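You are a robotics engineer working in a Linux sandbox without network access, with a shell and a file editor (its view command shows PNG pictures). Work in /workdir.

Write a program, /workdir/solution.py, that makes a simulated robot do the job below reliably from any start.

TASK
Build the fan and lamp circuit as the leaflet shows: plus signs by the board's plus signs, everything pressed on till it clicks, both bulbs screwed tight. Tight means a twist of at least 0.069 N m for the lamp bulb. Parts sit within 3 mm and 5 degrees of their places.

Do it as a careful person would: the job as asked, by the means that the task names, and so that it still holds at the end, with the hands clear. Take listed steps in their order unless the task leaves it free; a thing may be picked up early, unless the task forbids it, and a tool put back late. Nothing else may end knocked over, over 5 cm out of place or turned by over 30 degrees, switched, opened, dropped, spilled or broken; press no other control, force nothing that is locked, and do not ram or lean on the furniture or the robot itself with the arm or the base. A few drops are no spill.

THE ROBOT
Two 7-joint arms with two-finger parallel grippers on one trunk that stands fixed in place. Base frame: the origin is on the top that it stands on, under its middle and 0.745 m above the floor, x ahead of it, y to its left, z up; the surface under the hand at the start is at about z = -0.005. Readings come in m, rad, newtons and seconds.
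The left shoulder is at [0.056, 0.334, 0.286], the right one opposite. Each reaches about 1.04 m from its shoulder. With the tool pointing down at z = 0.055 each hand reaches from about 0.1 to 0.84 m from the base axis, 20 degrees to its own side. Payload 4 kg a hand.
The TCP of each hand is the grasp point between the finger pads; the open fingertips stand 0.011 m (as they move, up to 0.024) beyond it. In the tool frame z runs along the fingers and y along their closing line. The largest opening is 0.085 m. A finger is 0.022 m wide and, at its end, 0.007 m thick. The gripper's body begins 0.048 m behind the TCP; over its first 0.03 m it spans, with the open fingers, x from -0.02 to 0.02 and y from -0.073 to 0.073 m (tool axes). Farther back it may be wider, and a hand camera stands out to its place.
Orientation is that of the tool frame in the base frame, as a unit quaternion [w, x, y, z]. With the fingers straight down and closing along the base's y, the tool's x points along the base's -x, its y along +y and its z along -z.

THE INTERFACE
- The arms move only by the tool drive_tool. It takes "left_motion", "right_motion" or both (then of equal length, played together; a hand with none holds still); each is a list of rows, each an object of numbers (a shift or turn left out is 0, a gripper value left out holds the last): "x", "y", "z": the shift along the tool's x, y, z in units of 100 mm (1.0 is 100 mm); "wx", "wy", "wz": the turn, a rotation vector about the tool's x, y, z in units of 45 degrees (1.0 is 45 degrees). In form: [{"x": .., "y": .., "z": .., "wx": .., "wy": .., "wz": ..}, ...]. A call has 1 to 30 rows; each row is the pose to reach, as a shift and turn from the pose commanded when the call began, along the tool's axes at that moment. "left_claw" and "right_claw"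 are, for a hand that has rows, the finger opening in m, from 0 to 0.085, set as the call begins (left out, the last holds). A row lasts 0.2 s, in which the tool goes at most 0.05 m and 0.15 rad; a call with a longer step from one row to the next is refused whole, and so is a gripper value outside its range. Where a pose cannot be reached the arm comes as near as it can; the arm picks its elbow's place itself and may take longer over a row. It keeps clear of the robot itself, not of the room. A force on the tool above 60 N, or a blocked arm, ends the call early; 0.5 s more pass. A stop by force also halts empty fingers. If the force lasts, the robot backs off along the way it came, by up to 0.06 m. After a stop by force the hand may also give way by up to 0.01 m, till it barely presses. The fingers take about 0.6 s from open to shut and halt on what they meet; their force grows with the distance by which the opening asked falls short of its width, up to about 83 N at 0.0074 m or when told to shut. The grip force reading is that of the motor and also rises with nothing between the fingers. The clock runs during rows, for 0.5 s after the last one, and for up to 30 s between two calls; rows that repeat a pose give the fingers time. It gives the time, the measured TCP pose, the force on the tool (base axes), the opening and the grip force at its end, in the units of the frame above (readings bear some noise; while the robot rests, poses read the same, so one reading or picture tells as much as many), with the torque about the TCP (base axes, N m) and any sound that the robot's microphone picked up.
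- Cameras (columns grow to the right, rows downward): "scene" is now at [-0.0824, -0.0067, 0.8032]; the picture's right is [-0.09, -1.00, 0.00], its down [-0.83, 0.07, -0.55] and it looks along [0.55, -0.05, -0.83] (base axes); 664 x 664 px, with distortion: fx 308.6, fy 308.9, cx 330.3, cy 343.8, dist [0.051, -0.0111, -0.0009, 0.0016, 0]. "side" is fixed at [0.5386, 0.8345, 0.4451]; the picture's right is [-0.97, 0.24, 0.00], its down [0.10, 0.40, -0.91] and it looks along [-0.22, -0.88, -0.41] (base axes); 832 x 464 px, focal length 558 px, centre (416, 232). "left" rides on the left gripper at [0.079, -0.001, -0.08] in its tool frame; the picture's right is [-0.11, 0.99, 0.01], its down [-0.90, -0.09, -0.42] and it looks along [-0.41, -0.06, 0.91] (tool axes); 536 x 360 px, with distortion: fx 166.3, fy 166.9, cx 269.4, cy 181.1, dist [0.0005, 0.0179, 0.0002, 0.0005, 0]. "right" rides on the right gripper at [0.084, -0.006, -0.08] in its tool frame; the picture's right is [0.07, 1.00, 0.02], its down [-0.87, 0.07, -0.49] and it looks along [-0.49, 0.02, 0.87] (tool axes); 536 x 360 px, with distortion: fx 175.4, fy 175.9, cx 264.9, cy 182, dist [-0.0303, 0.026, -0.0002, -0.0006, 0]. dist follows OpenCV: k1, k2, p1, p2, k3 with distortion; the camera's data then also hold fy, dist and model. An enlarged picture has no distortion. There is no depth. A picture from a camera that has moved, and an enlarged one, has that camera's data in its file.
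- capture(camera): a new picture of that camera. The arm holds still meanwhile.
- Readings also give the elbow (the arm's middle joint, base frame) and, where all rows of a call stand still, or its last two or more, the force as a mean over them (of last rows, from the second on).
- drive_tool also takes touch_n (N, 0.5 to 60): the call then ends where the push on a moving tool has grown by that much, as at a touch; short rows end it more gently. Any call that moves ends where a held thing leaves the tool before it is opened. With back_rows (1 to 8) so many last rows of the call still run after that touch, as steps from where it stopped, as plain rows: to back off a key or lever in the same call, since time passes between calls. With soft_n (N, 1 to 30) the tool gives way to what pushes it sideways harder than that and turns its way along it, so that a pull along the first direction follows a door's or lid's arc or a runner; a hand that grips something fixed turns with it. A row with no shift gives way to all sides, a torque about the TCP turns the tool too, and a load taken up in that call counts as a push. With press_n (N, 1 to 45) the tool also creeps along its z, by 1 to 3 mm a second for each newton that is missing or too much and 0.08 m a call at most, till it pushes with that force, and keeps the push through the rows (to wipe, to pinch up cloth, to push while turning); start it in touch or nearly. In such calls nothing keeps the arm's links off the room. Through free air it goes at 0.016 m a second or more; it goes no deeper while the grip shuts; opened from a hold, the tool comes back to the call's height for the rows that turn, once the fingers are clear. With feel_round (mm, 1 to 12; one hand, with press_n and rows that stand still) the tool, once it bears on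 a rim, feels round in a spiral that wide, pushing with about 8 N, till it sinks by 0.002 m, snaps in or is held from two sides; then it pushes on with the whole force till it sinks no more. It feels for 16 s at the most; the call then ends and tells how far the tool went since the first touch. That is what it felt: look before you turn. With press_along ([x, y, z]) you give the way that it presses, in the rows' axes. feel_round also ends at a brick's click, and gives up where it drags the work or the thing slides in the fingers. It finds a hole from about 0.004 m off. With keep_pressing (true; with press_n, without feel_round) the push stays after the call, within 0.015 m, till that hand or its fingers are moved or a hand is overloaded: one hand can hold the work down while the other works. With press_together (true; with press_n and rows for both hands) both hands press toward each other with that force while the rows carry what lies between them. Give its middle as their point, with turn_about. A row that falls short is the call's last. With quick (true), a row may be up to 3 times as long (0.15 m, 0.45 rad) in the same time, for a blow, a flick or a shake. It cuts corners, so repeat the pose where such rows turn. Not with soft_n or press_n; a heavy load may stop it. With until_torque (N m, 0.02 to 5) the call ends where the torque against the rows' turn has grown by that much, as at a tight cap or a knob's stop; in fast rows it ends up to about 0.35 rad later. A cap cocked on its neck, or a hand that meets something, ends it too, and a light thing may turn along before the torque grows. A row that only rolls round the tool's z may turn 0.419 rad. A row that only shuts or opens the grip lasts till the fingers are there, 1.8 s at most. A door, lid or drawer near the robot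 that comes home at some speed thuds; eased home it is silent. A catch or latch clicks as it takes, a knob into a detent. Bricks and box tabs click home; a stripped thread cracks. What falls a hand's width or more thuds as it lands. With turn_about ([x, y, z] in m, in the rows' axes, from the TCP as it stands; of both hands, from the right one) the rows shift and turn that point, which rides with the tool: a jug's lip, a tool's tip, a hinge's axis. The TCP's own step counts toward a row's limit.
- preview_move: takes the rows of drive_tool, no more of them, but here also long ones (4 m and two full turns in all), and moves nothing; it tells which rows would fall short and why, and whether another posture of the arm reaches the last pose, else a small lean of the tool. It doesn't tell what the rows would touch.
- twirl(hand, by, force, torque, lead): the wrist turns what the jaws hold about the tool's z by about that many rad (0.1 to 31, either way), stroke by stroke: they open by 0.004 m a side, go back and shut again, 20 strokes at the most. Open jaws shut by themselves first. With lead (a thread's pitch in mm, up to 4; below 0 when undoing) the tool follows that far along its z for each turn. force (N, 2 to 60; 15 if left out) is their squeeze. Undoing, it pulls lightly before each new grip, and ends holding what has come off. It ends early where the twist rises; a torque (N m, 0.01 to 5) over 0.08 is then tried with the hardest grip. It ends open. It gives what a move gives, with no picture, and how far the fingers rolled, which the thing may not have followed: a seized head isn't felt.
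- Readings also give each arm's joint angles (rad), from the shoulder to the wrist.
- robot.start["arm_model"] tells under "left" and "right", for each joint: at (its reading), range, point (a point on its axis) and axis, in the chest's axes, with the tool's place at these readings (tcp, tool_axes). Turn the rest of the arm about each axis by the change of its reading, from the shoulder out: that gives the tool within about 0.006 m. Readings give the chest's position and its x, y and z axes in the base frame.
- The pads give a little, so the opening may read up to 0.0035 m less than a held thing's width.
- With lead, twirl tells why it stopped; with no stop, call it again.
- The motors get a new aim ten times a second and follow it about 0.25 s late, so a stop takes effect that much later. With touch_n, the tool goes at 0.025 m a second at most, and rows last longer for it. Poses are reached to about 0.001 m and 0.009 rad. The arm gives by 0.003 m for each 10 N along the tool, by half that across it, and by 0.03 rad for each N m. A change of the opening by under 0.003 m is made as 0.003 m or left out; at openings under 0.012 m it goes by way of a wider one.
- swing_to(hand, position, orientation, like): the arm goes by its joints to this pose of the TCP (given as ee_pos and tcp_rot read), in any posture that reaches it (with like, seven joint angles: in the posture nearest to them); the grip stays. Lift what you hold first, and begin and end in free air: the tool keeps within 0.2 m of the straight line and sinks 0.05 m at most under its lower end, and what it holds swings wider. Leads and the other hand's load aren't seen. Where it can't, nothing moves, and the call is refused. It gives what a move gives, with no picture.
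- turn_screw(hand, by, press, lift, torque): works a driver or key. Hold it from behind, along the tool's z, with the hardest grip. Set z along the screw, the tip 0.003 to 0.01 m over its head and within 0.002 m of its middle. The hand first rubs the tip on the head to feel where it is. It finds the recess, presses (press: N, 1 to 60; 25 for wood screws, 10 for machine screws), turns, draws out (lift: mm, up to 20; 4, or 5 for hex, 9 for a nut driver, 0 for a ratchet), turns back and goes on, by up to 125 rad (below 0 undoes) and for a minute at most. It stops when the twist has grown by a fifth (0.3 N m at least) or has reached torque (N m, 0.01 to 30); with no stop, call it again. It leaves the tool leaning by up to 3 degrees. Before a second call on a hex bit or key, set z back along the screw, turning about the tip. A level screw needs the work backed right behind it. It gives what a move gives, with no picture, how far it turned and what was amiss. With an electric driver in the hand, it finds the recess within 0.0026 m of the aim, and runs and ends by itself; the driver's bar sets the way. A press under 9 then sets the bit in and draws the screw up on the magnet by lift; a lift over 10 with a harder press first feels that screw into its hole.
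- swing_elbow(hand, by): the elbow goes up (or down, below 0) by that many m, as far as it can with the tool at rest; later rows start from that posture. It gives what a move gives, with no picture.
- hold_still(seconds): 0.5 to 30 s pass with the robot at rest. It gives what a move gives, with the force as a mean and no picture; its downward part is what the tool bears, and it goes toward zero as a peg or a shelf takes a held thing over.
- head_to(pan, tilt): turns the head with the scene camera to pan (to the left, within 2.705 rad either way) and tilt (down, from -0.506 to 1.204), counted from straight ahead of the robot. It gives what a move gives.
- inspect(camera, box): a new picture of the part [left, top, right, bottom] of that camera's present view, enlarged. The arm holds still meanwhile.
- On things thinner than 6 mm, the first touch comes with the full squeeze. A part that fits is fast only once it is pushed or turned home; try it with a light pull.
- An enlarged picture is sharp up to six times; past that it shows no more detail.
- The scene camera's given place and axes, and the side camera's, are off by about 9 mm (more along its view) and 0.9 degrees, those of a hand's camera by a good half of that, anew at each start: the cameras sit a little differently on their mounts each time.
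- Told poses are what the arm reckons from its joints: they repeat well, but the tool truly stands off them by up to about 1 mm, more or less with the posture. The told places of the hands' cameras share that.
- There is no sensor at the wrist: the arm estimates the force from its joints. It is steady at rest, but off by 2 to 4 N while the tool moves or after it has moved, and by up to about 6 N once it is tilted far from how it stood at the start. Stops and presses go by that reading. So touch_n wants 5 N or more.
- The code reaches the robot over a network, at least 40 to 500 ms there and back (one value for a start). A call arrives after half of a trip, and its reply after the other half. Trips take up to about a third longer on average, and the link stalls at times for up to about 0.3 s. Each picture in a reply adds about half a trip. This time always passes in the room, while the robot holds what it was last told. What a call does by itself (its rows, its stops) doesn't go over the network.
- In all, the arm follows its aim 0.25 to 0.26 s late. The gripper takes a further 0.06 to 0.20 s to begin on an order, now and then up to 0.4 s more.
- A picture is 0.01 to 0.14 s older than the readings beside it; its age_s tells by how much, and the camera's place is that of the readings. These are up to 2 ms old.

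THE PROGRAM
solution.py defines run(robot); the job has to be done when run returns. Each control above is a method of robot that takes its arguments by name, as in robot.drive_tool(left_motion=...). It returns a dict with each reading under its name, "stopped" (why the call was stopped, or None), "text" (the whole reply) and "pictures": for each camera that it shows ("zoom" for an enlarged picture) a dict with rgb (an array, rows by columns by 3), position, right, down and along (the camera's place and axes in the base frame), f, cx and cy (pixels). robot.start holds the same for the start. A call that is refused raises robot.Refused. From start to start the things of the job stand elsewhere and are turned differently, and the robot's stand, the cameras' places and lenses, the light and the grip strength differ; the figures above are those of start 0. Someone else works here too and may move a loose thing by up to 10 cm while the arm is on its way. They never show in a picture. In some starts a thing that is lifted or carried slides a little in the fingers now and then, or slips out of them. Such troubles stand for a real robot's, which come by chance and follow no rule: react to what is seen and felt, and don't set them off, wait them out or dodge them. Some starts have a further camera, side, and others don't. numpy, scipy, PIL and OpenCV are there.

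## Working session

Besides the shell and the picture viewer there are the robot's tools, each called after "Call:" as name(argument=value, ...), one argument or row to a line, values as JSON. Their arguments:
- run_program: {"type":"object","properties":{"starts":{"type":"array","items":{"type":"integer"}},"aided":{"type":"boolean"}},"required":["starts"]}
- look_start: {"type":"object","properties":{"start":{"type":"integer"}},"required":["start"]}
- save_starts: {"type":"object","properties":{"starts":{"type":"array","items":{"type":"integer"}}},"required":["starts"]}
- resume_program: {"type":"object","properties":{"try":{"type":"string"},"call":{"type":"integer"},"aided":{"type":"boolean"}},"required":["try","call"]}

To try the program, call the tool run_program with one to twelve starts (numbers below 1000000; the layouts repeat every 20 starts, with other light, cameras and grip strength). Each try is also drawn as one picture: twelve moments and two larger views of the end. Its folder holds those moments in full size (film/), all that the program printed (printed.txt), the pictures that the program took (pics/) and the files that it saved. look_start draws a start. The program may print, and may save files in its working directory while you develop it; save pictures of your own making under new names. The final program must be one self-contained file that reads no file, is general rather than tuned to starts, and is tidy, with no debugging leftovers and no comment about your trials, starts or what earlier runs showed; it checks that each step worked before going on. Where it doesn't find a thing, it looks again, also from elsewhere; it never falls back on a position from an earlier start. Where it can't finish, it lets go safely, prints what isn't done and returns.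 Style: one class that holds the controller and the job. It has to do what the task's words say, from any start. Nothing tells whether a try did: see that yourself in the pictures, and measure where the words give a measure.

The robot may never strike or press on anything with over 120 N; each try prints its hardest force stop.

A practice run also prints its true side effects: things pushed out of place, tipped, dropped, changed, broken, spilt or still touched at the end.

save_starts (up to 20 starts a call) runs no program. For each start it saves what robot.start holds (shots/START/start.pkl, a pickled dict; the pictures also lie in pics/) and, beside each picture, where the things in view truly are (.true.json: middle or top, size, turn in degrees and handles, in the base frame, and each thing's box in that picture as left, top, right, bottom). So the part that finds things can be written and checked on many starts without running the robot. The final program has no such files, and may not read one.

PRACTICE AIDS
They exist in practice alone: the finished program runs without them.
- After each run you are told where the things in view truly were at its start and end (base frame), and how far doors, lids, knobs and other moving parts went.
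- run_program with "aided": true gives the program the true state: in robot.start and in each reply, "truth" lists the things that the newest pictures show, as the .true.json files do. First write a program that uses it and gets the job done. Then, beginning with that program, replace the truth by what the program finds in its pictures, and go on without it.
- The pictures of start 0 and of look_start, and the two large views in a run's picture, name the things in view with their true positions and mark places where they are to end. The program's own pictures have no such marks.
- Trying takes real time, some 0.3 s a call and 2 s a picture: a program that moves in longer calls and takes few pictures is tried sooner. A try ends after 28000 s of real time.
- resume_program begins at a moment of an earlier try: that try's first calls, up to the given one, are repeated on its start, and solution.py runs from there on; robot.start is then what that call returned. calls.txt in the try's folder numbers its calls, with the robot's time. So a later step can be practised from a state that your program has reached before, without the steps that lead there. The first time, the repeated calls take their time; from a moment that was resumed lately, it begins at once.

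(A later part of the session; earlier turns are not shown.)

```bash
cd /workdir && cat src/d_parts.py src/f_grasp.py
```

```text
# ---------------------------------------------------------------- the parts
# Millimetres of a kit at scale 1. A part's origin is the middle of its underside; x runs along it,
# toward its plus sign if it has one. It is made of convex pieces, of which the first is its body.


def cuboid(start, end, width, low, high):
    return np.array(list(product((start, end), (-width / 2, width / 2), (low, high))), float)


def lathe(*profile, x=0.0):
    """An upright round piece, from pairs of radius and height."""
    angles = np.arange(16) * np.pi / 8
    return np.array([[x + radius * np.cos(angle), radius * np.sin(angle), height]
                     for radius, height in profile for angle in angles])


def barrel(start, end, radius, height):
    return lathe((radius, start), (radius, end), x=height)[:, ::-1]


def blade(angle):
    outline = ((6, 3.0), (19.5, 7.4), (25, 7.3), (29.7, 2.0))
    corners = [[x, y, 5.2 + rise + 0.28 * y] for x, half in outline for y in (-half, half) for rise in (0, 1)]
    return apply(turn(angle * Z), corners)


def block(colour, *pieces):
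    rivets = [("gold", lathe((3.4, 16), (3.4, 16.5), x=x)) for x in (-18.2, 18.2)]
    return [(colour, cuboid(-23.8, 23.8, 21.7, 0, 15.8)), *pieces, *rivets, *SOCKETS]


def bulb(colour):
    dome = lathe((9.5, 10), (10, 17), (9.1, 22), (6.5, 26.7), (3, 29.3))
    return [(colour, dome), ("steel", lathe((11, 0), (11, 10)))]


SOCKETS = [("any", lathe((3, -0.1), (3, 0), x=side * STUD_SPACING / 2)) for side in (-1, 1)]
POST = ("gold", lathe((4.9, 16), (4.9, 24.7)))
PIECES = {
    "bridge": block("blue", ("gold", cuboid(-15, 15, 5, 16, 16.4))),
    "fuse": block("white", ("steel", barrel(-9.7, 9.7, 2.3, 19))),
    "diode": block("purple", ("black", barrel(-9, 6, 3, 19)), ("red", cuboid(6, 16, 18, 16, 16.2)),
                   ("white", cuboid(9.5, 12.5, 10.5, 16, 16.4))),
    "resistor": block("yellow", ("any", barrel(-8, 8, 3.3, 19))),
    "buzzer": block("black", ("black", lathe((9.2, 16), (9.2, 27)))),
    "capacitor": block("teal", ("navy", lathe((6.7, 16), (6.7, 32)))),
    "red lamp": block("red", POST),
    "green lamp": block("green", POST),
    "motor": block("orange", ("steel", lathe((10.1, 16), (10.1, 40.6))), ("steel", lathe((1.4, 40.6), (1.4, 51)))),
    "red bulb": bulb("red"),
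    "green bulb": bulb("green"),
    "fan": [("pink", lathe((7.5, 0), (7.5, 21), (4.2, 25.8)))] + [("pink", blade(k * 120 * DEG)) for k in range(3)],
    "power pack": [("steel", cuboid(-30, 30, 34, 0, 30)), ("black", cuboid(-27.5, 10, 30, 30, 30.2)),
                   ("red", cuboid(10, 27.5, 30, 30, 30.2)), ("white", cuboid(12, 25.6, 4, 30, 30.4)),
                   ("white", cuboid(16.8, 20.8, 13.6, 30, 30.4)), ("white", cuboid(-25.5, -12, 4, 30, 30.4)), *SOCKETS],
}
SYMMETRY = {"diode": 360, "power pack": 360, "fan": 120, "red bulb": 0, "green bulb": 0}  # degrees; else 180
PACKED_LYING = ("motor", "capacitor", "red bulb", "green bulb")
BULB_LEAN = 98 * DEG  # a bulb on its side rests on collar and dome


def piece_edges(corners, hull):
    """Points along a convex piece's edges, with each edge's direction and the normals of its two faces."""
    rows = []
    for face, others in enumerate(hull.neighbors):
        for skip, other in enumerate(others):
            normals = hull.equations[[face, other], :3]
            if face < other and normals[0] @ normals[1] < 0.999:
                start, end = corners[np.delete(hull.simplices[face], skip)]
                count = int(norm(end - start) / (1.5 * MM) + 0.5)
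                rows += [np.r_[start + (k + 0.5) / count * (end - start), unit(end - start), normals.ravel()]
                         for k in range(count)]
    return np.reshape(rows, (-1, 4, 3))


@lru_cache(None)
def shape_of(kind, scale):
    """All that is needed to draw a part and to keep clear of it, in metres."""
    colours, pieces = zip(*[(colour, corners * scale) for colour, corners in PIECES[kind]])
    hulls = [ConvexHull(piece) for piece in pieces]
    planes = [np.unique(np.round(hull.equations, 7), axis=0) for hull in hulls]
    middles = np.array([(piece.min(0) + piece.max(0)) / 2 for piece in pieces])
    corners, telling = np.vstack(pieces), (colours.index("red"), 0) if kind == "power pack" else (0,)
    return Record(
        kind=kind, scale=scale, colours=colours, pieces=pieces, corners=corners, middle=middles[0],
        radius=norm(corners - middles[0], axis=1).max(), symmetry=SYMMETRY.get(kind, 180),
        middles=middles, halves=np.array([np.ptp(piece, axis=0) / 2 for piece in pieces]),
        hallmarks=[(colours[piece], middles[piece]) for piece in telling],
        planes=np.vstack(planes), starts=np.cumsum([0] + [len(rows) for rows in planes[:-1]]),
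        edges=np.vstack([piece_edges(*pair) for pair in zip(pieces, hulls)]))


def middle_of(part):
    return apply(part.pose, part.shape.middle)


def top_of(part):
    return apply(part.pose, part.shape.corners)[:, 2].max()


def part_gap(part, points):
    """Signed distance from the boxes round a part's pieces."""
    local = (points - part.pose[:3, 3]) @ part.pose[:3, :3]
    beyond = np.abs(local[..., None, :] - part.shape.middles) - part.shape.halves
    return (norm(np.maximum(beyond, 0), axis=-1) + np.minimum(beyond.max(-1), 0)).min(-1)


def resting(shape, tilt):
    """The pose of a tilted part that rests on the level z = 0, with its middle over the origin."""
    return shift(np.r_[-apply(tilt, shape.middle)[:2], -apply(tilt, shape.corners)[:, 2].min()]) @ tilt


@lru_cache(None)
def rest_tilts(kind):
    """The ways up in which a part lies still: on those faces of its hull that are under its middle of mass."""
    if "bulb" in kind:
        return [turn(angle * X) for angle in (0, BULB_LEAN, -BULB_LEAN)]
    pieces = [corners for _, corners in PIECES[kind] if np.ptp(corners[:, 2]) > 1]
    mass = np.average([piece.mean(0) for piece in pieces], 0, [ConvexHull(piece).volume for piece in pieces])
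    planes = np.unique(np.round(ConvexHull(np.vstack(pieces)).equations, 5), axis=0)
    downs = []
    for plane in planes[np.argsort(-planes @ [*mass, 1])]:
        foot = mass - plane @ [*mass, 1] * plane[:3]
        if (planes @ [*foot, 1]).max() < 0.005 and all(down @ plane[:3] < np.cos(22 * DEG) for down in downs):
            downs.append(plane[:3])
    return [turn(np.arccos(-down[2]) * unit(np.cross(Z, down) + 1e-9 * X)) for down in downs]


def halfway_tilts(kind):
    """Groups of tilts at which a part may be set down on its way to standing. From a slant, the fan rights itself."""
    if kind == "fan":
        return [[turn(-angle * DEG * Y) @ turn(k * 120 * DEG * Z) for k in range(3)] for angle in (25, 40, 127)]
    groups = [[tilt for tilt in rest_tilts(kind) if abs(tilt[2, :3] @ axis) > 0.98] for axis in (Y, X)]
    return [tilts for tilts in groups if tilts]


def rest_poses(shape, unusual):
    """The ways in which a part may lie and that look different, at headings all round."""
    poses = []
    for tilt in rest_tilts(shape.kind):
        level = abs(tilt[2, 2]) > 0.99
        usual = tilt[2, 2] > 0.99 or (abs(tilt[2, 1]) > 0.98 and shape.kind in PACKED_LYING)
        if (usual or unusual) and (level or (heading(tilt[2]) / DEG + 1) % 360 < (shape.symmetry or 180)):
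            yaws = range(0, (shape.symmetry or 1) if level else 360, 15)
            poses += [turn(yaw * DEG * Z) @ resting(shape, tilt) for yaw in yaws]
    return poses


def tumbled_poses(shape):
    """Poses at all kinds of tilts and headings, with the part's middle at the origin."""
    rolls = range(0, 181 if shape.symmetry in (0, 180) else 360, 45)
    return [turn(yaw * DEG * Z) @ turn(pitch * DEG * Y) @ turn(roll * DEG * X) @ shift(-shape.middle)
            for yaw, pitch, roll in product(range(0, 360, 20), (-70, -35, 0, 35, 70), rolls)]


def cast(shape, eye, ways):
    """How far rays go, in their own lengths, till they meet a part, and which piece they meet."""
    rates = (ways @ shape.planes[:, :3].T + 1e-12).astype(np.float32)
    lengths = (-shape.planes @ np.r_[eye, 1]).astype(np.float32) / rates
    enter = np.maximum.reduceat(np.where(rates < 0, lengths, -np.inf), shape.starts, axis=1)
    leave = np.minimum.reduceat(np.where(rates > 0, lengths, np.inf), shape.starts, axis=1)
    enter[enter > leave] = np.inf
    return enter.min(1), enter.argmin(1)


def sketch(shape, pose, view, spacing):
    """What a camera sees of a part: points on its pieces, just outside it and on its edges."""
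    eye = apply(inv(pose), view.pose[:3, 3])
    toward = unit(shape.middle - eye)
    across = unit(np.cross(toward, [0.8, 0.5, 0.03]))
    steps = np.arange(-shape.radius - 5 * MM, shape.radius + 5 * MM, spacing)[:, None]
    grid = (shape.middle + steps * across + steps[:, None] * np.cross(toward, across)).reshape(-1, 3)
    depths, pieces = cast(shape, eye, grid - eye)
    hit = np.isfinite(depths)
    away = ndimage.distance_transform_edt(~hit.reshape(len(steps), -1)).ravel() * spacing
    facing = (shape.edges[:, 2:] * (eye - shape.edges[:, :1])).sum(2) > 0
    crease = (shape.edges[:, 2] * shape.edges[:, 3]).sum(1) < 0.5
    edges = shape.edges[(facing[:, 0] != facing[:, 1]) | (facing.all(1) & crease)]
    edges = edges[cast(shape, eye, edges[:, 0] - eye)[0] > 1 - 0.1 * MM / norm(eye)]
    return Record(surface=eye + (grid[hit] - eye) * depths[hit, None], pieces=pieces[hit], edges=edges[:, :2],
                  halo=grid[(away > 1.2 * spacing) & (away < 2 * spacing + MM)])


# ---------------------------------------------------------------- grasps and the leaflet's steps

PAD_HALF = 11 * MM
HOVER = 0.11  # the hand comes and goes this far above a grasp
FINGER_PLAYS = np.array([16, 11, 7]) * MM  # the fingers come down opened by this much more than a part's width
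STEEPEST, EASY_LEAN, STEEPEST_PRESS, EASY_PRESS = np.array([60, 35, 40, 15]) * DEG
GUARD = 10  # newtons at which a careful move stops
TIGHT = 0.15  # N m; well over the least twist that the task asks for
CLICKS = {"snap", "click"}
ATTEMPTS = 14
STOPOVER_COST, NO_MOVE = 3.0, (np.inf, None, None)
PITCHES = (0, 10, 20, 30, 40, 55, 90, 125)
ROLLS = (0, 15, 30, 45, 50, 55, 60, 75, 90, 105, 120, 130, 145, 165, 180)
PINCH = 6 * MM  # how far the fingertips overlap a part where there is no room for more
BLADE_TOP, BLADE_PINCH = 7.5, (15, 0, 5.7)  # on the fan at scale 1
STEPS = (
    ("bridge", "middle bridge"), ("bridge", "corner bridge"), ("bridge", "near bridge"),
    ("diode", "diode"), ("fuse", "fuse"), ("resistor", "left resistor"), ("resistor", "right resistor"),
    ("buzzer", "buzzer"), ("capacitor", "capacitor"), ("red lamp", "left lamp"), ("green lamp", "right lamp"),
    ("motor", "motor"), ("red bulb", "left lamp"), ("green bulb", "right lamp"), ("fan", "motor"),
    ("power pack", "power pack"),
)
# Heights above the board, at scale 1, at which a part's underside first touches and at which it is home.
HEIGHTS = {"red bulb": (25, 16), "green bulb": (25, 16), "fan": (52, 42)}
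BLOCK_HEIGHTS = (9, 0)


def is_round(shape):
    return shape.kind in HEIGHTS


def deep_tips(lean, half, low, high):
    """Where the fingertips go to be as deep as keeps them off the faces that a part may rest on."""
    sink, spread = PAD_HALF * np.abs([np.sin(lean), np.cos(lean)])
    height = low + sink + (2.2 * MM if abs(lean) > 40 * DEG else 3.5 * MM)
    if abs(lean) > 122 * DEG:
        height = min(height + 2 * spread, high - 2.2 * MM - sink)
    return [-np.sign(lean) * min(sink, max(half - 2.2 * MM - spread, 0)), 0, height]


@lru_cache(None)
def grasps_of(kind, scale):
    """Tool poses in a part's frame. Mere pinches, and those by the ends or by top and underside, cost more."""
    shape, grasps = shape_of(kind, scale), []
    halves = shape.halves[1 if "bulb" in kind else 0]
    for yaw in range(0, 360, 30 if is_round(shape) else 90):
        by_ends = yaw % 180 == 90 and kind != "fan"
        half, width = halves[int(by_ends)], 2 * halves[1 - by_ends]
        leans = np.array(ROLLS if by_ends else PITCHES) * DEG
        ways = [(lean, deep_tips(lean, half, BLADE_TOP * scale * (kind == "fan"), 2 * halves[2]), 0)
                for lean in np.unique([leans, -leans]) if kind != "fan" or abs(lean) < 45 * DEG]
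        if not is_round(shape):
            ways += [(lean, [(half - PINCH) * np.sin(lean), 0, halves[2] + (halves[2] - PINCH) * np.cos(lean)], 2.5)
                     for lean in np.arange(-90, 181, 90) * DEG]
        elif kind == "fan" and yaw % 120 == 0:
            ways += [(lean * DEG, np.multiply(BLADE_PINCH, scale), 2.5) for lean in (80, 95, 135)]
        for lean, tips, cost in ways:
            pose = turn(yaw * DEG * Z) @ shift(tips) @ turn(lean * Y) @ DOWN @ shift(-fingertip(width) * Z)
            grasps.append(Record(pose=pose, width=width, lean=lean, cost=cost + 0.7 * (by_ends > is_round(shape))))
    height = shape.corners[:, 2].max()
    for yaw, roll in product((-22, 0, 22, 158, 180, 202) * (kind != "fan"), (0, np.pi)):
        pose = shift(height / 2 * Z) @ turn(yaw * DEG * Z) @ turn(90 * DEG * X) @ turn(roll * Z)
        pose = pose @ shift((2.5 * MM - fingertip(height)) * Z)
        grasps.append(Record(pose=pose, width=height, lean=90 * DEG, cost=4))
    return grasps


def lean_of(tools):
    """The angle between the fingers and straight down."""
    return np.arccos(np.clip(-tools[..., 2, 2], -1, 1))


def cost_of(option):
    return option.cost
```

```bash
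cd /workdir && ls runs | tail -12 && cat t15.py && cat ed.py && tail -30 runs/028_start211/log.txt | cut -c1-260
```

```text
026_start210
027_start205
028_start211
028_start212
028_start213
028_start214
028_start215
028_start216
028_start217
028_start218
028_start219
028_start220
from lib import *
import sys
def ctl(d,i=0):
    c=CircuitBuilder.__new__(CircuitBuilder);vars(c).update(vars(state_of(d,i)));s=int(d.split('start')[1])
    c.state=vars(c).get('_state') or pickle.load(open(f'shots/{s%20}/start.pkl','rb'))
    c.mishaps=[]
    for p in c.parts: p.shape = shape_of(p.shape.kind, p.shape.scale)
    if 'big' in vars(c): c.sights, c.overviews, c.room = pickle.load(open(c.big, 'rb'))
    _studs(c)
    return c
def _studs(c):
    studs = np.array([[side * STUD_SPACING / 2, 0, STUD_HEIGHT / 2] for side in (-1, 1)]) * c.board.scale
    studs = np.vstack([apply(c.board.pose @ slot_frame(slot, c.board.scale), studs) for slot in SLOTS])
    c.room.studs = np.c_[studs, np.full(len(studs), STUD_HEIGHT / 2 * c.board.scale)]

def goal(c,k,n): return c.board.pose@slot_frame(n,c.board.scale)@shift(HEIGHTS.get(k,BLOCK_HEIGHTS)[1]*c.board.scale*Z)
def sim(d):
    c=ctl(d);out=[];T0=time.time()
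    for k,n in STEPS:
        G=goal(c,k,n);p=min([p for p in c.loose_parts() if p.shape.kind==k],key=lambda p:norm(p.pose[:3,3]-G[:3,3]));t=''
        for _ in range(4):
            try:a,b,fin=c.plan(p,G)
            except RuntimeError as e: a=None;t+='UNREACH'
            if not a: t+='FAIL';break
            t+='%s%d/%d%s%s'%(a.hand[0].upper(),round(lean_of(a.tool)/DEG),round(lean_of(b.tool)/DEG),'e'*bool(a.grasp.cost),'*'*int(min(a.opening,b.opening)-a.grasp.width<0.01));p.pose=b.pose
            if fin:break
            t+='>'
        p.pose=G;p.slot=n
        if t[1:]!='0/0':out.append(k[:7]+':'+t)
    print(d[-3:],'%.0fs'%(time.time()-T0),' '.join(out),flush=True)
if __name__=='__main__':
    for d in sys.argv[1:]: sim(d)
def at_call(c,d,n):
    from numpy import array
    for l in open(d+'/joints.txt'):
        j=eval(l)
        if j[0]<=n:
            h=j[2];T=forward(c.arms[h],j[5])[2][0];c.state[h+'_joint angles']=j[5];c.state[h+'_ee_pos']=T[:3,3];c.state[h+'_tcp_rot']=np.roll(Rotation.from_matrix(T[:3,:3]).as_quat(),1)
def sub(name,a,b,n=1):
    import glob
    p=glob.glob(f'/workdir/src/{name}_*.py')[0];s=open(p).read();assert s.count(a)>=1,(name,a[:60]);assert n==0 or s.count(a)==n,(name,a[:60],s.count(a));open(p,'w').write(s.replace(a,b))
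def between(name,a,b,new):
    import glob
    p=glob.glob(f'/workdir/src/{name}_*.py')[0];s=open(p).read();i=s.index(a);j=s.index(b,i) if b else len(s);open(p,'w').write(s[:i]+new+s[j:])
  #115 picture left f=967.0
  #116 picture left f=1044.1
  #117 picture left f=1055.1
  #118 picture left f=1093.9
  #119 picture left f=1090.3
  #120 picture left f=1081.5
  #121 picture left f=1041.9
  #122 picture left f=1055.1
  #123 picture left f=1049.0
  #124 picture left f=1034.3
  #125 picture left f=1081.5
  #126 picture left f=1085.0
  #127 t=215.0 swing L dq=0.206 p=[0.3495,0.253,0.3704] F=[-0.3,0.7,0.6] w=0.0851 g=0.0
#128 swing_to right REFUSED it found no way there; nothing moved [-0.054, 0.349, 2.011, 1.717, -0.319, 1.578, -2.623] [ 0.937  0.831  2.324  2.134 -0.327  1.722 -2.603]
  #128 t=217.1 swing R dq=0.056 p=[0.1721,-0.5147,0.326] F=[-1.2,0.1,1.1] w=0.0851 g=0.0
#129 swing_to right REFUSED it found no way there; nothing moved [0.401, 0.632, 2.18, 1.925, -0.344, 1.672, -2.557] [ 0.937  0.831  2.324  2.134 -0.327  1.722 -2.603]
  #129 t=218.6 swing R dq=0.056 p=[0.1967,-0.4446,0.3059] F=[0.8,0.6,2.5] w=0.0851 g=0.0
#130 swing_to right REFUSED it found no way there; nothing moved [0.651, 0.75, 2.262, 2.03, -0.339, 1.71, -2.552] [ 0.937  0.831  2.324  2.134 -0.327  1.722 -2.603]
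  #130 t=219.8 swing R dq=0.055 p=[0.2014,-0.4027,0.2925] F=[-1.2,0.0,1.3] w=0.0851 g=0.1
#131 swing_to right REFUSED it found no way there; nothing moved [0.801, 0.82, 2.309, 2.093, -0.337, 1.73, -2.55] [ 0.937  0.831  2.324  2.134 -0.327  1.722 -2.603]
#131 swing_to right REFUSED it found no way there; nothing moved [0.801, 0.82, 2.309, 2.093, -0.337, 1.73, -2.55] [ 0.887  0.807  2.308  2.113 -0.326  1.715 -2.604]
PRINT Stopped, the arm can't swing that way. Not fitted: bridge, bridge, bridge, diode, fuse, resistor, resistor, buzzer, capacitor, red lamp, green lamp, motor, red bulb, green bulb, fan, power pack.
  #131 t=226.0 swing L dq=0.065 p=[0.3339,0.228,0.3706] F=[-0.3,-0.6,1.1] w=0.0851 g=0.0
  #132 t=232.1 swing L dq=0.004 p=[0.3162,0.2046,0.37] F=[-0.4,-0.9,-0.2] w=0.0851 g=0.1
  #133 t=234.4 swing L dq=0.038 p=[0.3094,0.1983,0.37] F=[-0.3,-0.1,0.2] w=0.0851 g=0.0
  #134 t=239.3 swing R dq=0.019 p=[0.2221,-0.3991,0.2722] F=[1.0,-0.4,2.1] w=0.0851 g=0.0
  #135 t=243.8 swing R dq=0.063 p=[0.2664,-0.3666,0.2681] F=[-1.2,0.4,0.7] w=0.0851 g=0.1
  #136 t=248.5 swing R dq=0.037 p=[0.3104,-0.29,0.3032] F=[-0.8,0.8,-0.9] w=0.0851 g=0.0
  #137 t=252.5 swing R dq=0.052 p=[0.3102,-0.1977,0.3695] F=[-0.2,1.5,0.6] w=0.0851 g=0.0
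real 245.75754404067993 179.86085033416748 clock 252.5
```

```bash
cd /workdir && cat src/z_dev.py && grep -n "slot_frame" -A8 src/b_board.py | head -60 && grep -n "^SLOTS" -A12 src/b_board.py
```

```text
# ==== development hooks
import pickle as _pickle, time as _time, traceback as _tb
_T0 = _time.time()
def log(*a):
    with open('log.txt', 'a') as f:
        with np.printoptions(precision=4, suppress=True, linewidth=250):
            print(*a, file=f)
class _Spy:
    def __init__(s, robot):
        s._r = robot; s.start = robot.start; s.Refused = robot.Refused; s.n = 0; s.real = 0; s.last = robot.start
    def __getattr__(s, name):
        def f(**k):
            s.n += 1
            h = k.get('hand') or ('left' if 'left_motion' in k else 'right')
            t = _time.time()
            try:
                r = getattr(s._r, name)(**k)
            except s.Refused as e:
                log(f'#{s.n} {name} {h} REFUSED {e}', s.last[h + '_joint angles'], np.round(k.get('like', 0), 3)); s.n -= 1; raise
            s.real += _time.time() - t
            if 'truth' in r: s.truth = r['truth']
            if 'clock' in r:
                open('joints.txt', 'a').write(repr((s.n, name, h, s.last[h + '_joint angles'], k.get('like'), r[h + '_joint angles'], r['clock'] - s.last['clock'])) + '\n'); s.last = r
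                skip = ('left_', 'right_', 'chest', 'head', 'clock', 'left joints', 'right joints', 'stops so', 'stopped')
                extra = ' / '.join(l for l in r['text'].split('\n') if not l.startswith(skip))
                arg = {a.replace(h + '_', ''): (round(v, 4) if isinstance(v, float) else v) for a, v in k.items() if a not in ('hand', 'like', 'position', 'orientation', 'press_along') and 'motion' not in a}
                if name == 'drive_tool':
                    m = k[h + '_motion']; arg['d'] = [round(m[-1].get(c, 0) * 100, 1) for c in 'xyz']; arg['n'] = len(m)
                if 'like' in k:
                    arg['dq'] = round(float(np.abs(np.array(k['like']) - r[h + '_joint angles']).max()), 3)
                a = ' '.join(f'{x}={y}' for x, y in arg.items())
                log(f"  #{s.n} t={r['clock']} {name[:5]} {h[0].upper()} {a} p={r[h+'_ee_pos']} F={r[h+'_wrist_force']} w={r[h+'_grip_width']} g={r[h+'_gripper_force']}".replace(', ', ',') + (f" STOP {r['stopped'].split(';')[0].replace('the force on the tool changed by as much as was asked','touch')}" if r['stopped'] else '') + (' | ' + extra if extra else ''))
            return r
        return f
_picture = CircuitBuilder.picture
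def _saving_picture(self, hand, box):
    v = _picture(self, hand, box)
    v.n = self.robot.n
    d = dict(vars(v), rgb=cv2.imencode('.png', v.rgb, [cv2.IMWRITE_PNG_COMPRESSION, 1])[1], hidden=cv2.imencode('.png', v.hidden)[1], truth=self.robot.__dict__.get('truth'), opening=self.opening(hand))
    _pickle.dump(d, open(f'v{v.n:04d}.pkl', 'wb'))
    log(f'  #{v.n} picture {hand} f={v.f}')
    return v
CircuitBuilder.picture = _saving_picture

def save_state(c, name=None):
    import os
    if 'big' not in vars(c):
        c.big = os.path.abspath('big.pkl'); _pickle.dump((c.sights, c.overviews, c.room), open(c.big, 'wb'))
    d = {k: v for k, v in vars(c).items() if k not in ('robot', 'state', 'sights', 'overviews', 'room', 'matches', 'get_ready')}
    d['_n'] = c.robot.n; d['_state'] = {k: v for k, v in c.state.items() if k != 'pictures'}
    _pickle.dump(d, open(name or f's{c.robot.n:04d}.pkl', 'wb'))
def load_state(robot, path):
    c = CircuitBuilder.__new__(CircuitBuilder)
    vars(c).update(_pickle.load(open(path, 'rb')))
    c.robot = _Spy(robot); c.robot.n = c._n; c.state = robot.start
    if 'big' in vars(c): c.sights, c.overviews, c.room = _pickle.load(open(c.big, 'rb'))
    for k, v in dict(last_seen={}, sounds=set(), tried=[], mishaps=[]).items(): vars(c).setdefault(k, v)
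    for p in c.parts: p.shape = shape_of(p.shape.kind, p.shape.scale)
    if 'aims' not in vars(c): c.aims = {h: c.tool(h) for h in HANDS}
    if 'studs' not in vars(c.room): _studs(c)
    return c
def _studs(c):
    studs = np.array([[side * STUD_SPACING / 2, 0, STUD_HEIGHT / 2] for side in (-1, 1)]) * c.board.scale
    studs = np.vstack([apply(c.board.pose @ slot_frame(slot, c.board.scale), studs) for slot in SLOTS])
    c.room.studs = np.c_[studs, np.full(len(studs), STUD_HEIGHT / 2 * c.board.scale)]

def _wrap(name, tell):
    f = getattr(CircuitBuilder, name)
    def g(self, *a, **k):
        r = f(self, *a, **k); log(*tell(self, r, *a)); return r
    setattr(CircuitBuilder, name, g)
def _h(h): return '%s lean %d play %d at %s' % (h.hand, round(np.arcsin(h.tool[2,0])/DEG), round((h.opening-h.grasp.width)/MM), h.pose[:2,3].round(3)) if h else None
_wrap('plan', lambda c, r, p, g: ('PLAN', p.shape.kind, _h(r[0]), '->', _h(r[1]), 'w', r[0] and round(r[0].grasp.width/MM,1), r[2]))
_sharpen = sharpen
def sharpen(*a):
    global _last
    _last = _sharpen(*a); return _last
def _q(m): return 'col %.2f out %.2f shown %.2f' % (m.colour, m.outline, m.shown)
_wrap('measure', lambda c, r, st, p: (' measure off %.1f' % (r/MM), _q(_sharpen([st], p.shape, p.pose, (1, .5, .2)))))
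_wrap('sits_right', lambda c, r, h, p: (' SITS', _q(_last), ((_last.pose - p.pose)[:3, 3] / MM).round(1), 0.0))
_wrap('search_near', lambda c, r, s, k: (' FOUND', [(p.shape.kind, middle_of(p).round(3), p.pose[2, :3].round(2), '%.2f' % p.quality, _true_of(c, p.shape, p.pose) and ((_true_of(c, p.shape, p.pose)['centre'] - _bb(p.shape, p.pose)).round(3), _true_of(c, p.shape, p.pose)['tilt'])) for p in c.spare_parts(k)[-1:]]))
_wrap('review', lambda c, r, *a: (' review', r, *([(p.shape.kind, middle_of(p).round(3)) for p in c.parts[-1:]] + [k for k in PIECES if c.lacking(k)] if r else [])))
def mark(c):
    c.call('hold_still', seconds=0.5); save_state(c); log('SAVED', c.robot.n, 'cpu %.0f' % _time.process_time())
_wrap('carry', lambda c, r, *a: (' held', *_true_held(c, a[0].hand)))
_wrap('feel_home', lambda c, r, h, T, *a: (' SEAT', ((c.tool(h) - T)[:3, 3] / MM).round(1), *(c.sounds - {'heard'})))

def _bb(shape, pose): return apply(pose, (shape.corners.min(0) + shape.corners.max(0)) / 2)
def _true_of(c, shape, pose):
    T = c.robot.__dict__.get('truth')
    if not T: return None
    if isinstance(T, dict): T = T.get('things', T)
    name = 'bulb' if 'bulb' in shape.kind else 'lamp block' if 'lamp' in shape.kind else shape.kind
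    T = [t for t in T if name in t['name'] and 'centre' in t]
    return min(T, key=lambda t: norm(_bb(shape, pose) - t['centre']), default=None)
def _true_held(c, h):
    held = c.held[h]; pose = c.tool(h) @ held.pose; t = _true_of(c, held.part.shape, pose)
    return ('TRUE', ((t['centre'] - _bb(held.part.shape, pose)) @ c.tool(h)[:3, :3] / MM).round(1), 'tilt %d/%d' % (t['tilt'], round(np.arccos(np.clip(pose[2, 2], -1, 1)) / DEG))) if t else ()
_print = print
def print(*a, **k):
    if 'file' not in k: log('PRINT', *a); a = [str(x)[:60] for x in a]
    if 'file' in k or a[0].startswith(('The c', 'Stopped', 'EXC', 'While')): _print(*a, **k)
_wrap('survey', lambda c, r, *a: ('survey', [k for k in PIECES if c.lacking(k)], 'cpu %.0f' % _time.process_time()))
def _after(name):
    f = getattr(CircuitBuilder, name)
    def g(self, *a, **k):
        r = f(self, *a, **k)
        if name == 'fit': self.to_do = self.to_do[1:]
        mark(self)
        if name == 'fit': self.to_do = [a] + self.to_do
        return r
    setattr(CircuitBuilder, name, g)
_after('get_ready'); _after('fit')
def final_check(c):
    if 'truth' not in c.robot.__dict__: return
    c.look_over(c.board.pose[:3, 3], SEARCH_OFFSETS[0]); c.look_wide(min(HANDS, key=lambda h: norm((c.tool(h) - c.board.pose)[:2, 3])))
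    for p in c.parts:
        t = p.slot and _true_of(c, p.shape, p.pose)
        if t: log('END', p.shape.kind, ((t['centre'] - _bb(p.shape, p.pose)) / MM).round(1), (t['yaw'] - heading(p.pose[:, 0]) / DEG + 45) % 90 // 0.1 / 10 - 45, t['tilt'])
def run(robot):
    try:
        c = CircuitBuilder(_Spy(robot)); c.build(); final_check(c)
        log('real', _time.time() - _T0, c.robot.real, 'clock', c.state['clock'])
    except Exception: log(_tb.format_exc()); print('EXC')
def resumed(path, steps=99):
    def run(robot):
        try:
            c = load_state(robot, path); c.get_ready = lambda: None
            if steps == 99: c.build(); final_check(c)
            else:
                for _ in range(steps): c.fit(*c.to_do[0]); c.to_do.pop(0)
        except Exception: log(_tb.format_exc()); print('EXC')
    return run
107:def slot_frame(name, scale=1.0):
108-    """A slot's pose on the board; its x runs along the studs, toward the plus sign if it has one."""
109-    x, y, angle = SLOTS[name]
110-    return shift([x * scale, y * scale, 0]) @ turn(angle * DEG * Z)
111-
112-
113-@lru_cache(None)
114-def board_marks():
115-    """Points on the copper tracks and slot outlines, their normals and the lines' widths."""
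--
119:        outline = apply(slot_frame(name), corners)
120-        lines += [(start, end, OUTLINE_WIDTH) for start, end in zip(outline, outline[1:])]
121-    marks = []
122-    for start, end, width in lines:
123-        along = unit(end - start)
124-        for point in np.linspace(start + 3 * along, end - 3 * along, int(norm(end - start) / 3)):
125:            in_slot = any((np.abs(apply(inv(slot_frame(name)), point)) < [26, 5, 1]).all() for name in SLOTS)
126-            tracks = sum(norm(point[:2] - np.clip(point[:2], *track)) < 5 for track in TRACKS)
127-            if (tracks == 1 and not in_slot) if width == TRACK_WIDTH else tracks == 0:
128-                marks.append(np.r_[point, np.cross(Z, along), width])
129-    marks = np.array(marks)
130-    return marks[:, :3], marks[:, 3:6], marks[:, 6]
131-
132-
133-def board_corners(board, margin=0.0):
90:SLOTS = {
91-    "middle bridge": (-16.5, RAIL, 0), "corner bridge": (92.5, RAIL, 0), "near bridge": (38.4, -RAIL, 0),
92-    "fuse": (-77.6, RAIL, 0), "diode": (-77.6, -RAIL, 0),
93-    "left resistor": (RED, -PAIR, 90), "right resistor": (GREEN, -PAIR, 90),
94-    "buzzer": (BUZZER, PAIR, 90), "capacitor": (BUZZER, -PAIR, 90),
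95-    "left lamp": (RED, PAIR, 90), "right lamp": (GREEN, PAIR, 90),
96-    "motor": (MOTOR, 0.0, 90), "power pack": (POWER, 0.0, 90),
97-}
98-TRACKS = [((POWER, y), (BUZZER, y)) for y in (-RAIL, RAIL)]
99-TRACKS += [((x, -RAIL), (x, RAIL)) for x in (POWER, RED, GREEN, MOTOR, BUZZER)]
100-TRACK_WIDTH, OUTLINE_WIDTH, OUTLINE_HALF = 3.0, 0.6, (23.7, 9.7)
101-# For the left camera, in metres on the board: its place, the x it aims at, its side of the gripper.
102-CALIBRATION_VIEWS = (
```

```bash
cd /workdir && sed -n 95,281p src/a_geometry.py; cat t33.py; cat lib.py | head -40
```

```text
def ball_gap(points, balls):
    """Distance from the nearest of some balls."""
    flat = points.reshape(-1, 3)
    square = (flat**2).sum(1)[:, None] + (balls[:, :3] ** 2).sum(1) - 2 * flat @ balls[:, :3].T
    return (np.sqrt(np.maximum(square, 0)) - balls[:, 3]).min(1).reshape(points.shape[:-1])


def balls_apart(balls, others):
    return (ball_gap(balls[:, :3], others) - balls[:, 3]).min()


# ---------------------------------------------------------------- the robot's shape

MAST = np.vstack([
    [[0, 0, 0.02, 0.066], [-0.11, 0, 0.82, 0.1]],
    rod([-0.09, -0.013, 0.098], [0.066, -0.013, 0.098], 0.023, 7),
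    rod([-0.09, 0.013, 0.098], [0.066, 0.013, 0.098], 0.023, 7),
    rod([0, 0, 0.1], [-0.14, 0, 0.72], 0.032, 16),
])
UPPER_ARM = (np.linspace(0.17, 1, 6), [0.06, 0.06, 0.06, 0.06, 0.06, 0.072])
FOREARM = (np.linspace(0.2, 1, 5), [0.058, 0.052, 0.048, 0.05, 0.06])
WRIST = (np.array([0.2, 0.36]), [0.048, 0.044])
ARM_RADII = np.r_[UPPER_ARM[1], FOREARM[1], WRIST[1]]
JOINT_WEIGHTS = np.array([1, 1, 1, 1, 0.7, 0.8, 0.5])
WIDEST = 0.085
ABOVE_FINGERS = 14 * DEG  # a hand camera's free view is centred this far above its axis
LOW_THINGS = 0.07  # the board with its parts is no higher than this
PARKING = ((0.3, 0.37), (0.2, 0.42), (0.2, 0.6))  # distances from the shoulder, and heights


def make_arm(model, chest):
    """The arm's joints and tool in the base frame, with all readings at zero."""
    motion, points, axes = shift(chest), [], []
    for point, axis, angle in zip(np.array(model["point"]), unit(np.array(model["axis"])), model["at"]):
        points.append(apply(motion, point))
        axes.append(np.round(motion[:3, :3] @ axis))
        motion = motion @ shift(point) @ turn(-angle * axis) @ shift(-point)
    tool = motion @ pose_of(np.transpose(model["tool_axes"]), model["tcp"])
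    tool[:3, :3] = np.round(tool[:3, :3])
    shoulder = np.r_[points[0][:2], points[1][2]]
    return Record(
        points=np.array(points), axes=np.array(axes), tool=tool, limits=np.array(model["range"]),
        shoulder=shoulder, lengths=np.diff([points[1][2], points[3][2], points[5][2], tool[2, 3]]),
        column=np.vstack([rod(shoulder * [1, 1, 0.05], shoulder * [1, 1, 0.8], 0.052, 7),
                          np.r_[shoulder, 0.072]]))


def forward(arm, angles):
    """Joint places, joint axes and tool poses for rows of joint angles."""
    angles = np.atleast_2d(angles)
    frame = np.tile(np.eye(3), (len(angles), 1, 1))
    place = np.tile(arm.points[0], (len(angles), 1))
    places, axes = [], []
    links = np.diff(np.vstack([arm.points, arm.tool[:3, 3]]), axis=0)
    for axis, link, angle in zip(arm.axes, links, angles.T[:, :, None, None]):
        places.append(place)
        axes.append(frame @ axis)
        skew = np.array([[0, -axis[2], axis[1]], [axis[2], 0, -axis[0]], [-axis[1], axis[0], 0]])
        frame = frame @ (np.eye(3) + np.sin(angle) * skew + (1 - np.cos(angle)) * (skew @ skew))
        place = place + frame @ link
    tools = np.tile(np.eye(4), (len(angles), 1, 1))
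    tools[:, :3, :3], tools[:, :3, 3] = frame @ arm.tool[:3, :3], place
    return np.stack(places, 1), np.stack(axes, 1), tools


def converge(arm, angles, tool, rounds=3):
    """Moves each row of joint angles the shortest way to a tool pose; also gives what is missed."""
    angles = np.atleast_2d(angles)
    for remaining in range(rounds, -1, -1):
        places, axes, tools = forward(arm, angles)
        twist = Rotation.from_matrix(tool[:3, :3] @ tools[:, :3, :3].transpose(0, 2, 1)).as_rotvec()
        error = np.c_[tool[:3, 3] - tools[:, :3, 3], 0.3 * twist]
        if remaining:
            rates = np.concatenate([np.cross(axes, tools[:, None, :3, 3] - places), 0.3 * axes], 2)
            gram = rates.transpose(0, 2, 1) @ rates + 2e-5 * np.eye(6)
            angles = angles + (rates @ np.linalg.solve(gram, error[..., None]))[..., 0]
    return angles, norm(error, axis=1)


def ball_joint_angles(frames):
    """Both sets of z-y-z angles that give some rotations."""
    first = np.arctan2(frames[:, 1, 2], frames[:, 0, 2])
    middle = np.arccos(np.clip(frames[:, 2, 2], -1, 1))
    last = np.arctan2(frames[:, 2, 1], -frames[:, 2, 0])
    return np.c_[first, middle, last], np.c_[first + np.pi, -middle, last + np.pi]


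def elbow_bend(arm, tools):
    """The elbow angle that tool poses call for."""
    upper, fore, hand = arm.lengths
    span = norm(tools[..., :3, 3] - hand * tools[..., :3, 2] - arm.shoulder, axis=-1)
    return np.arccos(np.clip((span**2 - upper**2 - fore**2) / (2 * upper * fore), -1, 1))


def in_reach(arm, tools):
    bend = elbow_bend(arm, tools)
    return (bend > 0.42) & (bend < arm.limits[3, 1] - 0.035)


def limit_room(arm, angles):
    return np.minimum(angles - arm.limits[:, 0], arm.limits[:, 1] - angles)


def postures(arm, tool):
    """Joint angles that reach a tool pose, with the elbow at places round its circle."""
    if not in_reach(arm, tool):
        return np.zeros((0, 7))
    upper, fore, hand = arm.lengths
    bend = elbow_bend(arm, tool)
    reach = tool[:3, 3] - hand * tool[:3, 2] - arm.shoulder
    along = unit(reach)
    across = unit(np.cross(along, Z))
    swivel = np.arange(-105, 106, 15)[:, None] * DEG
    lift = np.arctan2(fore * np.sin(bend), upper + fore * np.cos(bend))
    outward = np.cos(swivel) * np.cross(across, along) + np.sin(swivel) * across
    bone = np.cos(lift) * along + np.sin(lift) * outward
    hinge = np.cross(outward, along)
    elbow = np.stack([np.cross(hinge, bone), hinge, bone], 2)
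    wrist = (elbow @ turn(bend * Y)[:3, :3]).transpose(0, 2, 1) @ tool[:3, :3] @ arm.tool[:3, :3].T
    angles = np.vstack([np.c_[first, np.full(len(swivel), bend), last]
                        for first in ball_joint_angles(elbow) for last in ball_joint_angles(wrist)])
    angles = (angles + np.pi) % (2 * np.pi) - np.pi
    unwound = np.abs(angles[:, 0] + angles[:, 2]) <= np.pi
    angles, missed = converge(arm, angles * arm.axes.sum(1), tool, 2)
    return angles[unwound & (missed < MM) & (limit_room(arm, angles).min(1) > 0.03)]


def swing_cost(start, goal):
    return 0.25 * (np.abs(goal - start) * JOINT_WEIGHTS).sum(-1)


def joint_line(start, goal, step=0.05):
    return np.linspace(start, goal, int((np.abs(goal - start) * np.sqrt(JOINT_WEIGHTS)).max() / step) + 2)


def shortest_path(nodes, joins):
    """A short way through postures from the first to the second, by steps that pass a test; else None."""
    lengths = norm((nodes[:, None] - nodes) * JOINT_WEIGHTS, axis=2)
    queue, parents = [(0.0, 0.0, 0, 0)], {}
    while queue and 1 not in parents:
        _, length, node, parent = heapq.heappop(queue)
        if node not in parents and (node == 0 or joins(nodes[parent], nodes[node])):
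            parents[node] = parent
            for step in {1, *np.argsort(lengths[node])[:25]}:
                so_far = length + 0.3 + lengths[node, step]
                heapq.heappush(queue, (so_far + 1.5 * lengths[step, 1], so_far, step, node))
    path = [1]
    while parents.get(path[0], path[0]) != path[0]:
        path.insert(0, parents[path[0]])
    return list(nodes[path]) if path[0] == 0 else None


def one_swing(line, tools):
    """Whether postures stay well within half a turn, and their tool poses near the line between their ends."""
    track = tools[:, :3, 3]
    off = norm(track - np.linspace(track[0], track[-1], len(track)), axis=1).max()
    turned = Rotation.from_matrix(tools[:, :3, :3] @ tools[0, :3, :3].T).magnitude().max()
    sunk = track[[0, -1], 2].min() - track[:, 2].min()
    return max(turned, np.ptp(line, axis=0).max()) < 2 and off < 0.15 and sunk < 0.035


def arm_points(places, tools):
    """The middles of the balls (radii: ARM_RADII) that stand for an arm."""
    joints = [places[:, 1], places[:, 3], places[:, 5], tools[:, :3, 3]]
    return np.concatenate([start[:, None] + link[0][:, None] * (end - start)[:, None] for start, end, link
                           in zip(joints, joints[1:], (UPPER_ARM, FOREARM, WRIST))], 1)


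def fingertip(opening):
    """How far the fingertips stand beyond the TCP."""
    return np.sqrt((57.15 * MM) ** 2 - (opening / 2 - 5.2 * MM) ** 2) - 32.7 * MM


def gripper_balls(opening, camera):
    """Balls that stand for the fingers, the gripper's body and its cameras, in the tool frame."""
    tip, half = fingertip(opening) / MM, opening / 2 / MM
    side = [[x, half + 3.5, tip - 3.5, 4] for x in (-7.5, 0, 7.5)]
    side += [[x, half + 6.5, tip - back, 7.5] for x in (-5, 5) for back in (12, 22, 32)]
    side += [[x, half + out, tip - back, 10] for x in (-6, 6) for out, back in ((8, 44), (23, 50))]
    side += [[x, half / 2 + 10, tip - 68, 13] for x in (-9, 9)]
    side += [[0, half / 2 + 43, tip - 73, 15], [0, 61, tip - 97, 15], [0, 20, -72, 24],
             [-42, 10, -94, 18], [52, 26, -150, 27]]
    middle = [[0, 0, -65, 24], [0, 0, -118, 42], [0, 0, -155, 42], [-42, 0, -110, 22], [52, 0, -116, 15],
              [55, 0, -150, 24], [*(camera / MM - 20 * Z), 24]]
    return np.vstack([side, np.multiply(side, [1, -1, 1, 1]), middle]) * MM
from t15 import *
import re,ast
rows=[]
for d in sorted(glob.glob('runs/020_*')+glob.glob('runs/022_*')):
    c=CircuitBuilder.__new__(CircuitBuilder);vars(c).update(vars(state_of(d,0)));c.state=c._state
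    J=[ast.literal_eval(l) for l in open(d+'/joints.txt')]
    def other(n,h):
        o=[j[5] for j in J if j[0]<n and j[2]==OTHER[h] and j[1]!='hold_still']
        return np.array(o[-1]) if o else None
    def gaps(h,q,o):
        A=c.arm_balls(h,q,.04);B=c.arm_balls(OTHER[h],o,.04);out=[]
        for b in (B,c.arms[OTHER[h]].column,MAST):
            D=norm(A[:,None,:3]-b[:,:3],axis=2)-A[:,None,3]-b[:,3];i,j=np.unravel_index(D.argmin(),D.shape);out.append((round(D.min()*1000),int(i),int(j)))
        return out
    for l in open(d+'/log.txt'):
        if 'REFUSED' in l:
            n=int(l.split()[0][1:]);h=l.split()[2];a,b=[np.array(re.findall(r'-?\d+\.?\d*',x),float) for x in re.findall(r'\[(.*?)\]',l)]
            if abs(a[6]-b[6])<3.1: print(d[-3:],n,h[0],'dq',np.abs(a-b).max().round(2),forward(c.arms[h],b)[2][0,:3,3].round(2),gaps(h,b,other(n,h)),'from',[g[0] for g in gaps(h,a,other(n,h))])
    for j in J:
        if j[1] in('swing_to','drive_tool') and other(j[0],j[2]) is not None: rows.append((j[1],d[-3:],j[0],j[2],gaps(j[2],np.array(j[5]),other(j[0],j[2]))))
for nm in('swing_to','drive_tool'):
  for k in range(3):
    print(nm,k,[(r[1],r[2],r[4][k]) for r in sorted([r for r in rows if r[0]==nm],key=lambda r:r[4][k][0])[:10]])
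import glob as _g
_s=''.join(open(_f).read() for _f in sorted(_g.glob('/workdir/src/[a-y]_*.py')));open('/workdir/tmp/all.py','w').write(_s);exec(compile(_s,'/workdir/tmp/all.py','exec'))
import dv, pickle, json, glob, time
from mont import mont
def as_view(p,**k):
    rgb=p['rgb']
    if 'dist' in p:
        K=np.array([[p['f'],0,p['cx']],[0,p['fy'],p['cy']],[0,0,1]]);K2=K.copy();K2[1,1]=p['f']
        rgb=cv2.undistort(rgb,K,np.array(p['dist'],float),None,K2)
    return Record(rgb=rgb,pose=dv.campose(p),f=p['f'],centre=np.array([p['cx'],p['cy']]),hidden=np.zeros(rgb.shape[:2],np.uint8),**k)
def truth(s):
    T={}
    for ss in (s%20,s%20+20):
        for f in glob.glob(f'/workdir/shots/{ss}/pics/*.true.json'):
            for t in json.load(open(f))['things']:
                if not any(u['name']==t['name'] and norm(np.subtract(u['centre'],t['centre']))<0.015 for u in T.values()): T[len(T)]=t
    return list(T.values())
def load_view(f):
    d=pickle.load(open(f,'rb'));d['rgb']=cv2.imdecode(d['rgb'],-1);d['hidden']=cv2.imdecode(d['hidden'],-1);return Record(**d)
def views_of(d): return [load_view(f) for f in sorted(glob.glob(d+'/v[0-9]*.pkl'))]
def bgr(v,g=0.7): return dv.gam(v.rgb[...,::-1],g).copy()
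def last_run(s): return sorted(glob.glob(f'/workdir/runs/*_start{s}'))[-1]
def state_of(d,i=0): return Record(**pickle.load(open(sorted(glob.glob(d+'/s[0-9]*.pkl'))[i],'rb')))
def vw(d,n): return load_view(f'{d}/v{n:04d}.pkl')
def kind_of(s,t):
    if 'lamp' not in t['name']: return t['name'].replace(' block','')
    o=[u for u in truth(s) if u['name']==t['name']]
    i=int(np.argmin([norm(np.subtract(u['centre'][:2],t['centre'][:2])) for u in o]))
    return ('red','green')[i]+(' lamp' if 'block' in t['name'] else ' bulb')
def crop(v,p,size=0.085,n=160,ms=(),g=0.8):
    u=project(v,p);k=v.f/((p-v.pose[:3,3])@v.pose[:3,2])*size/n
    im=cv2.warpAffine(bgr(v,g),np.array([[k,0,u[0]-n/2*k],[0,k,u[1]-n/2*k]]),(n,n),flags=cv2.WARP_INVERSE_MAP|cv2.INTER_CUBIC)
    for m in ms:
        for q in (project(v,apply(m.pose,sketch(m.shape,m.pose,v,2*MM).edges[:,0]))-u)/k+n/2:
            x,y=np.round(q).astype(int)
            if 0<=x<n and 0<=y<n: im[y,x]=(255,255,0)
    return im
def zooms(s):
    d=sorted(glob.glob(f'/workdir/runs/012_start{s}'))[-1];c=state_of(d,-1);W=[i[1] for i in c.index if i[0]=='wide']
    V=[vw(d,n) for n in W[:20]]+[vw(d,n-1) for n in W[8:20]]
```

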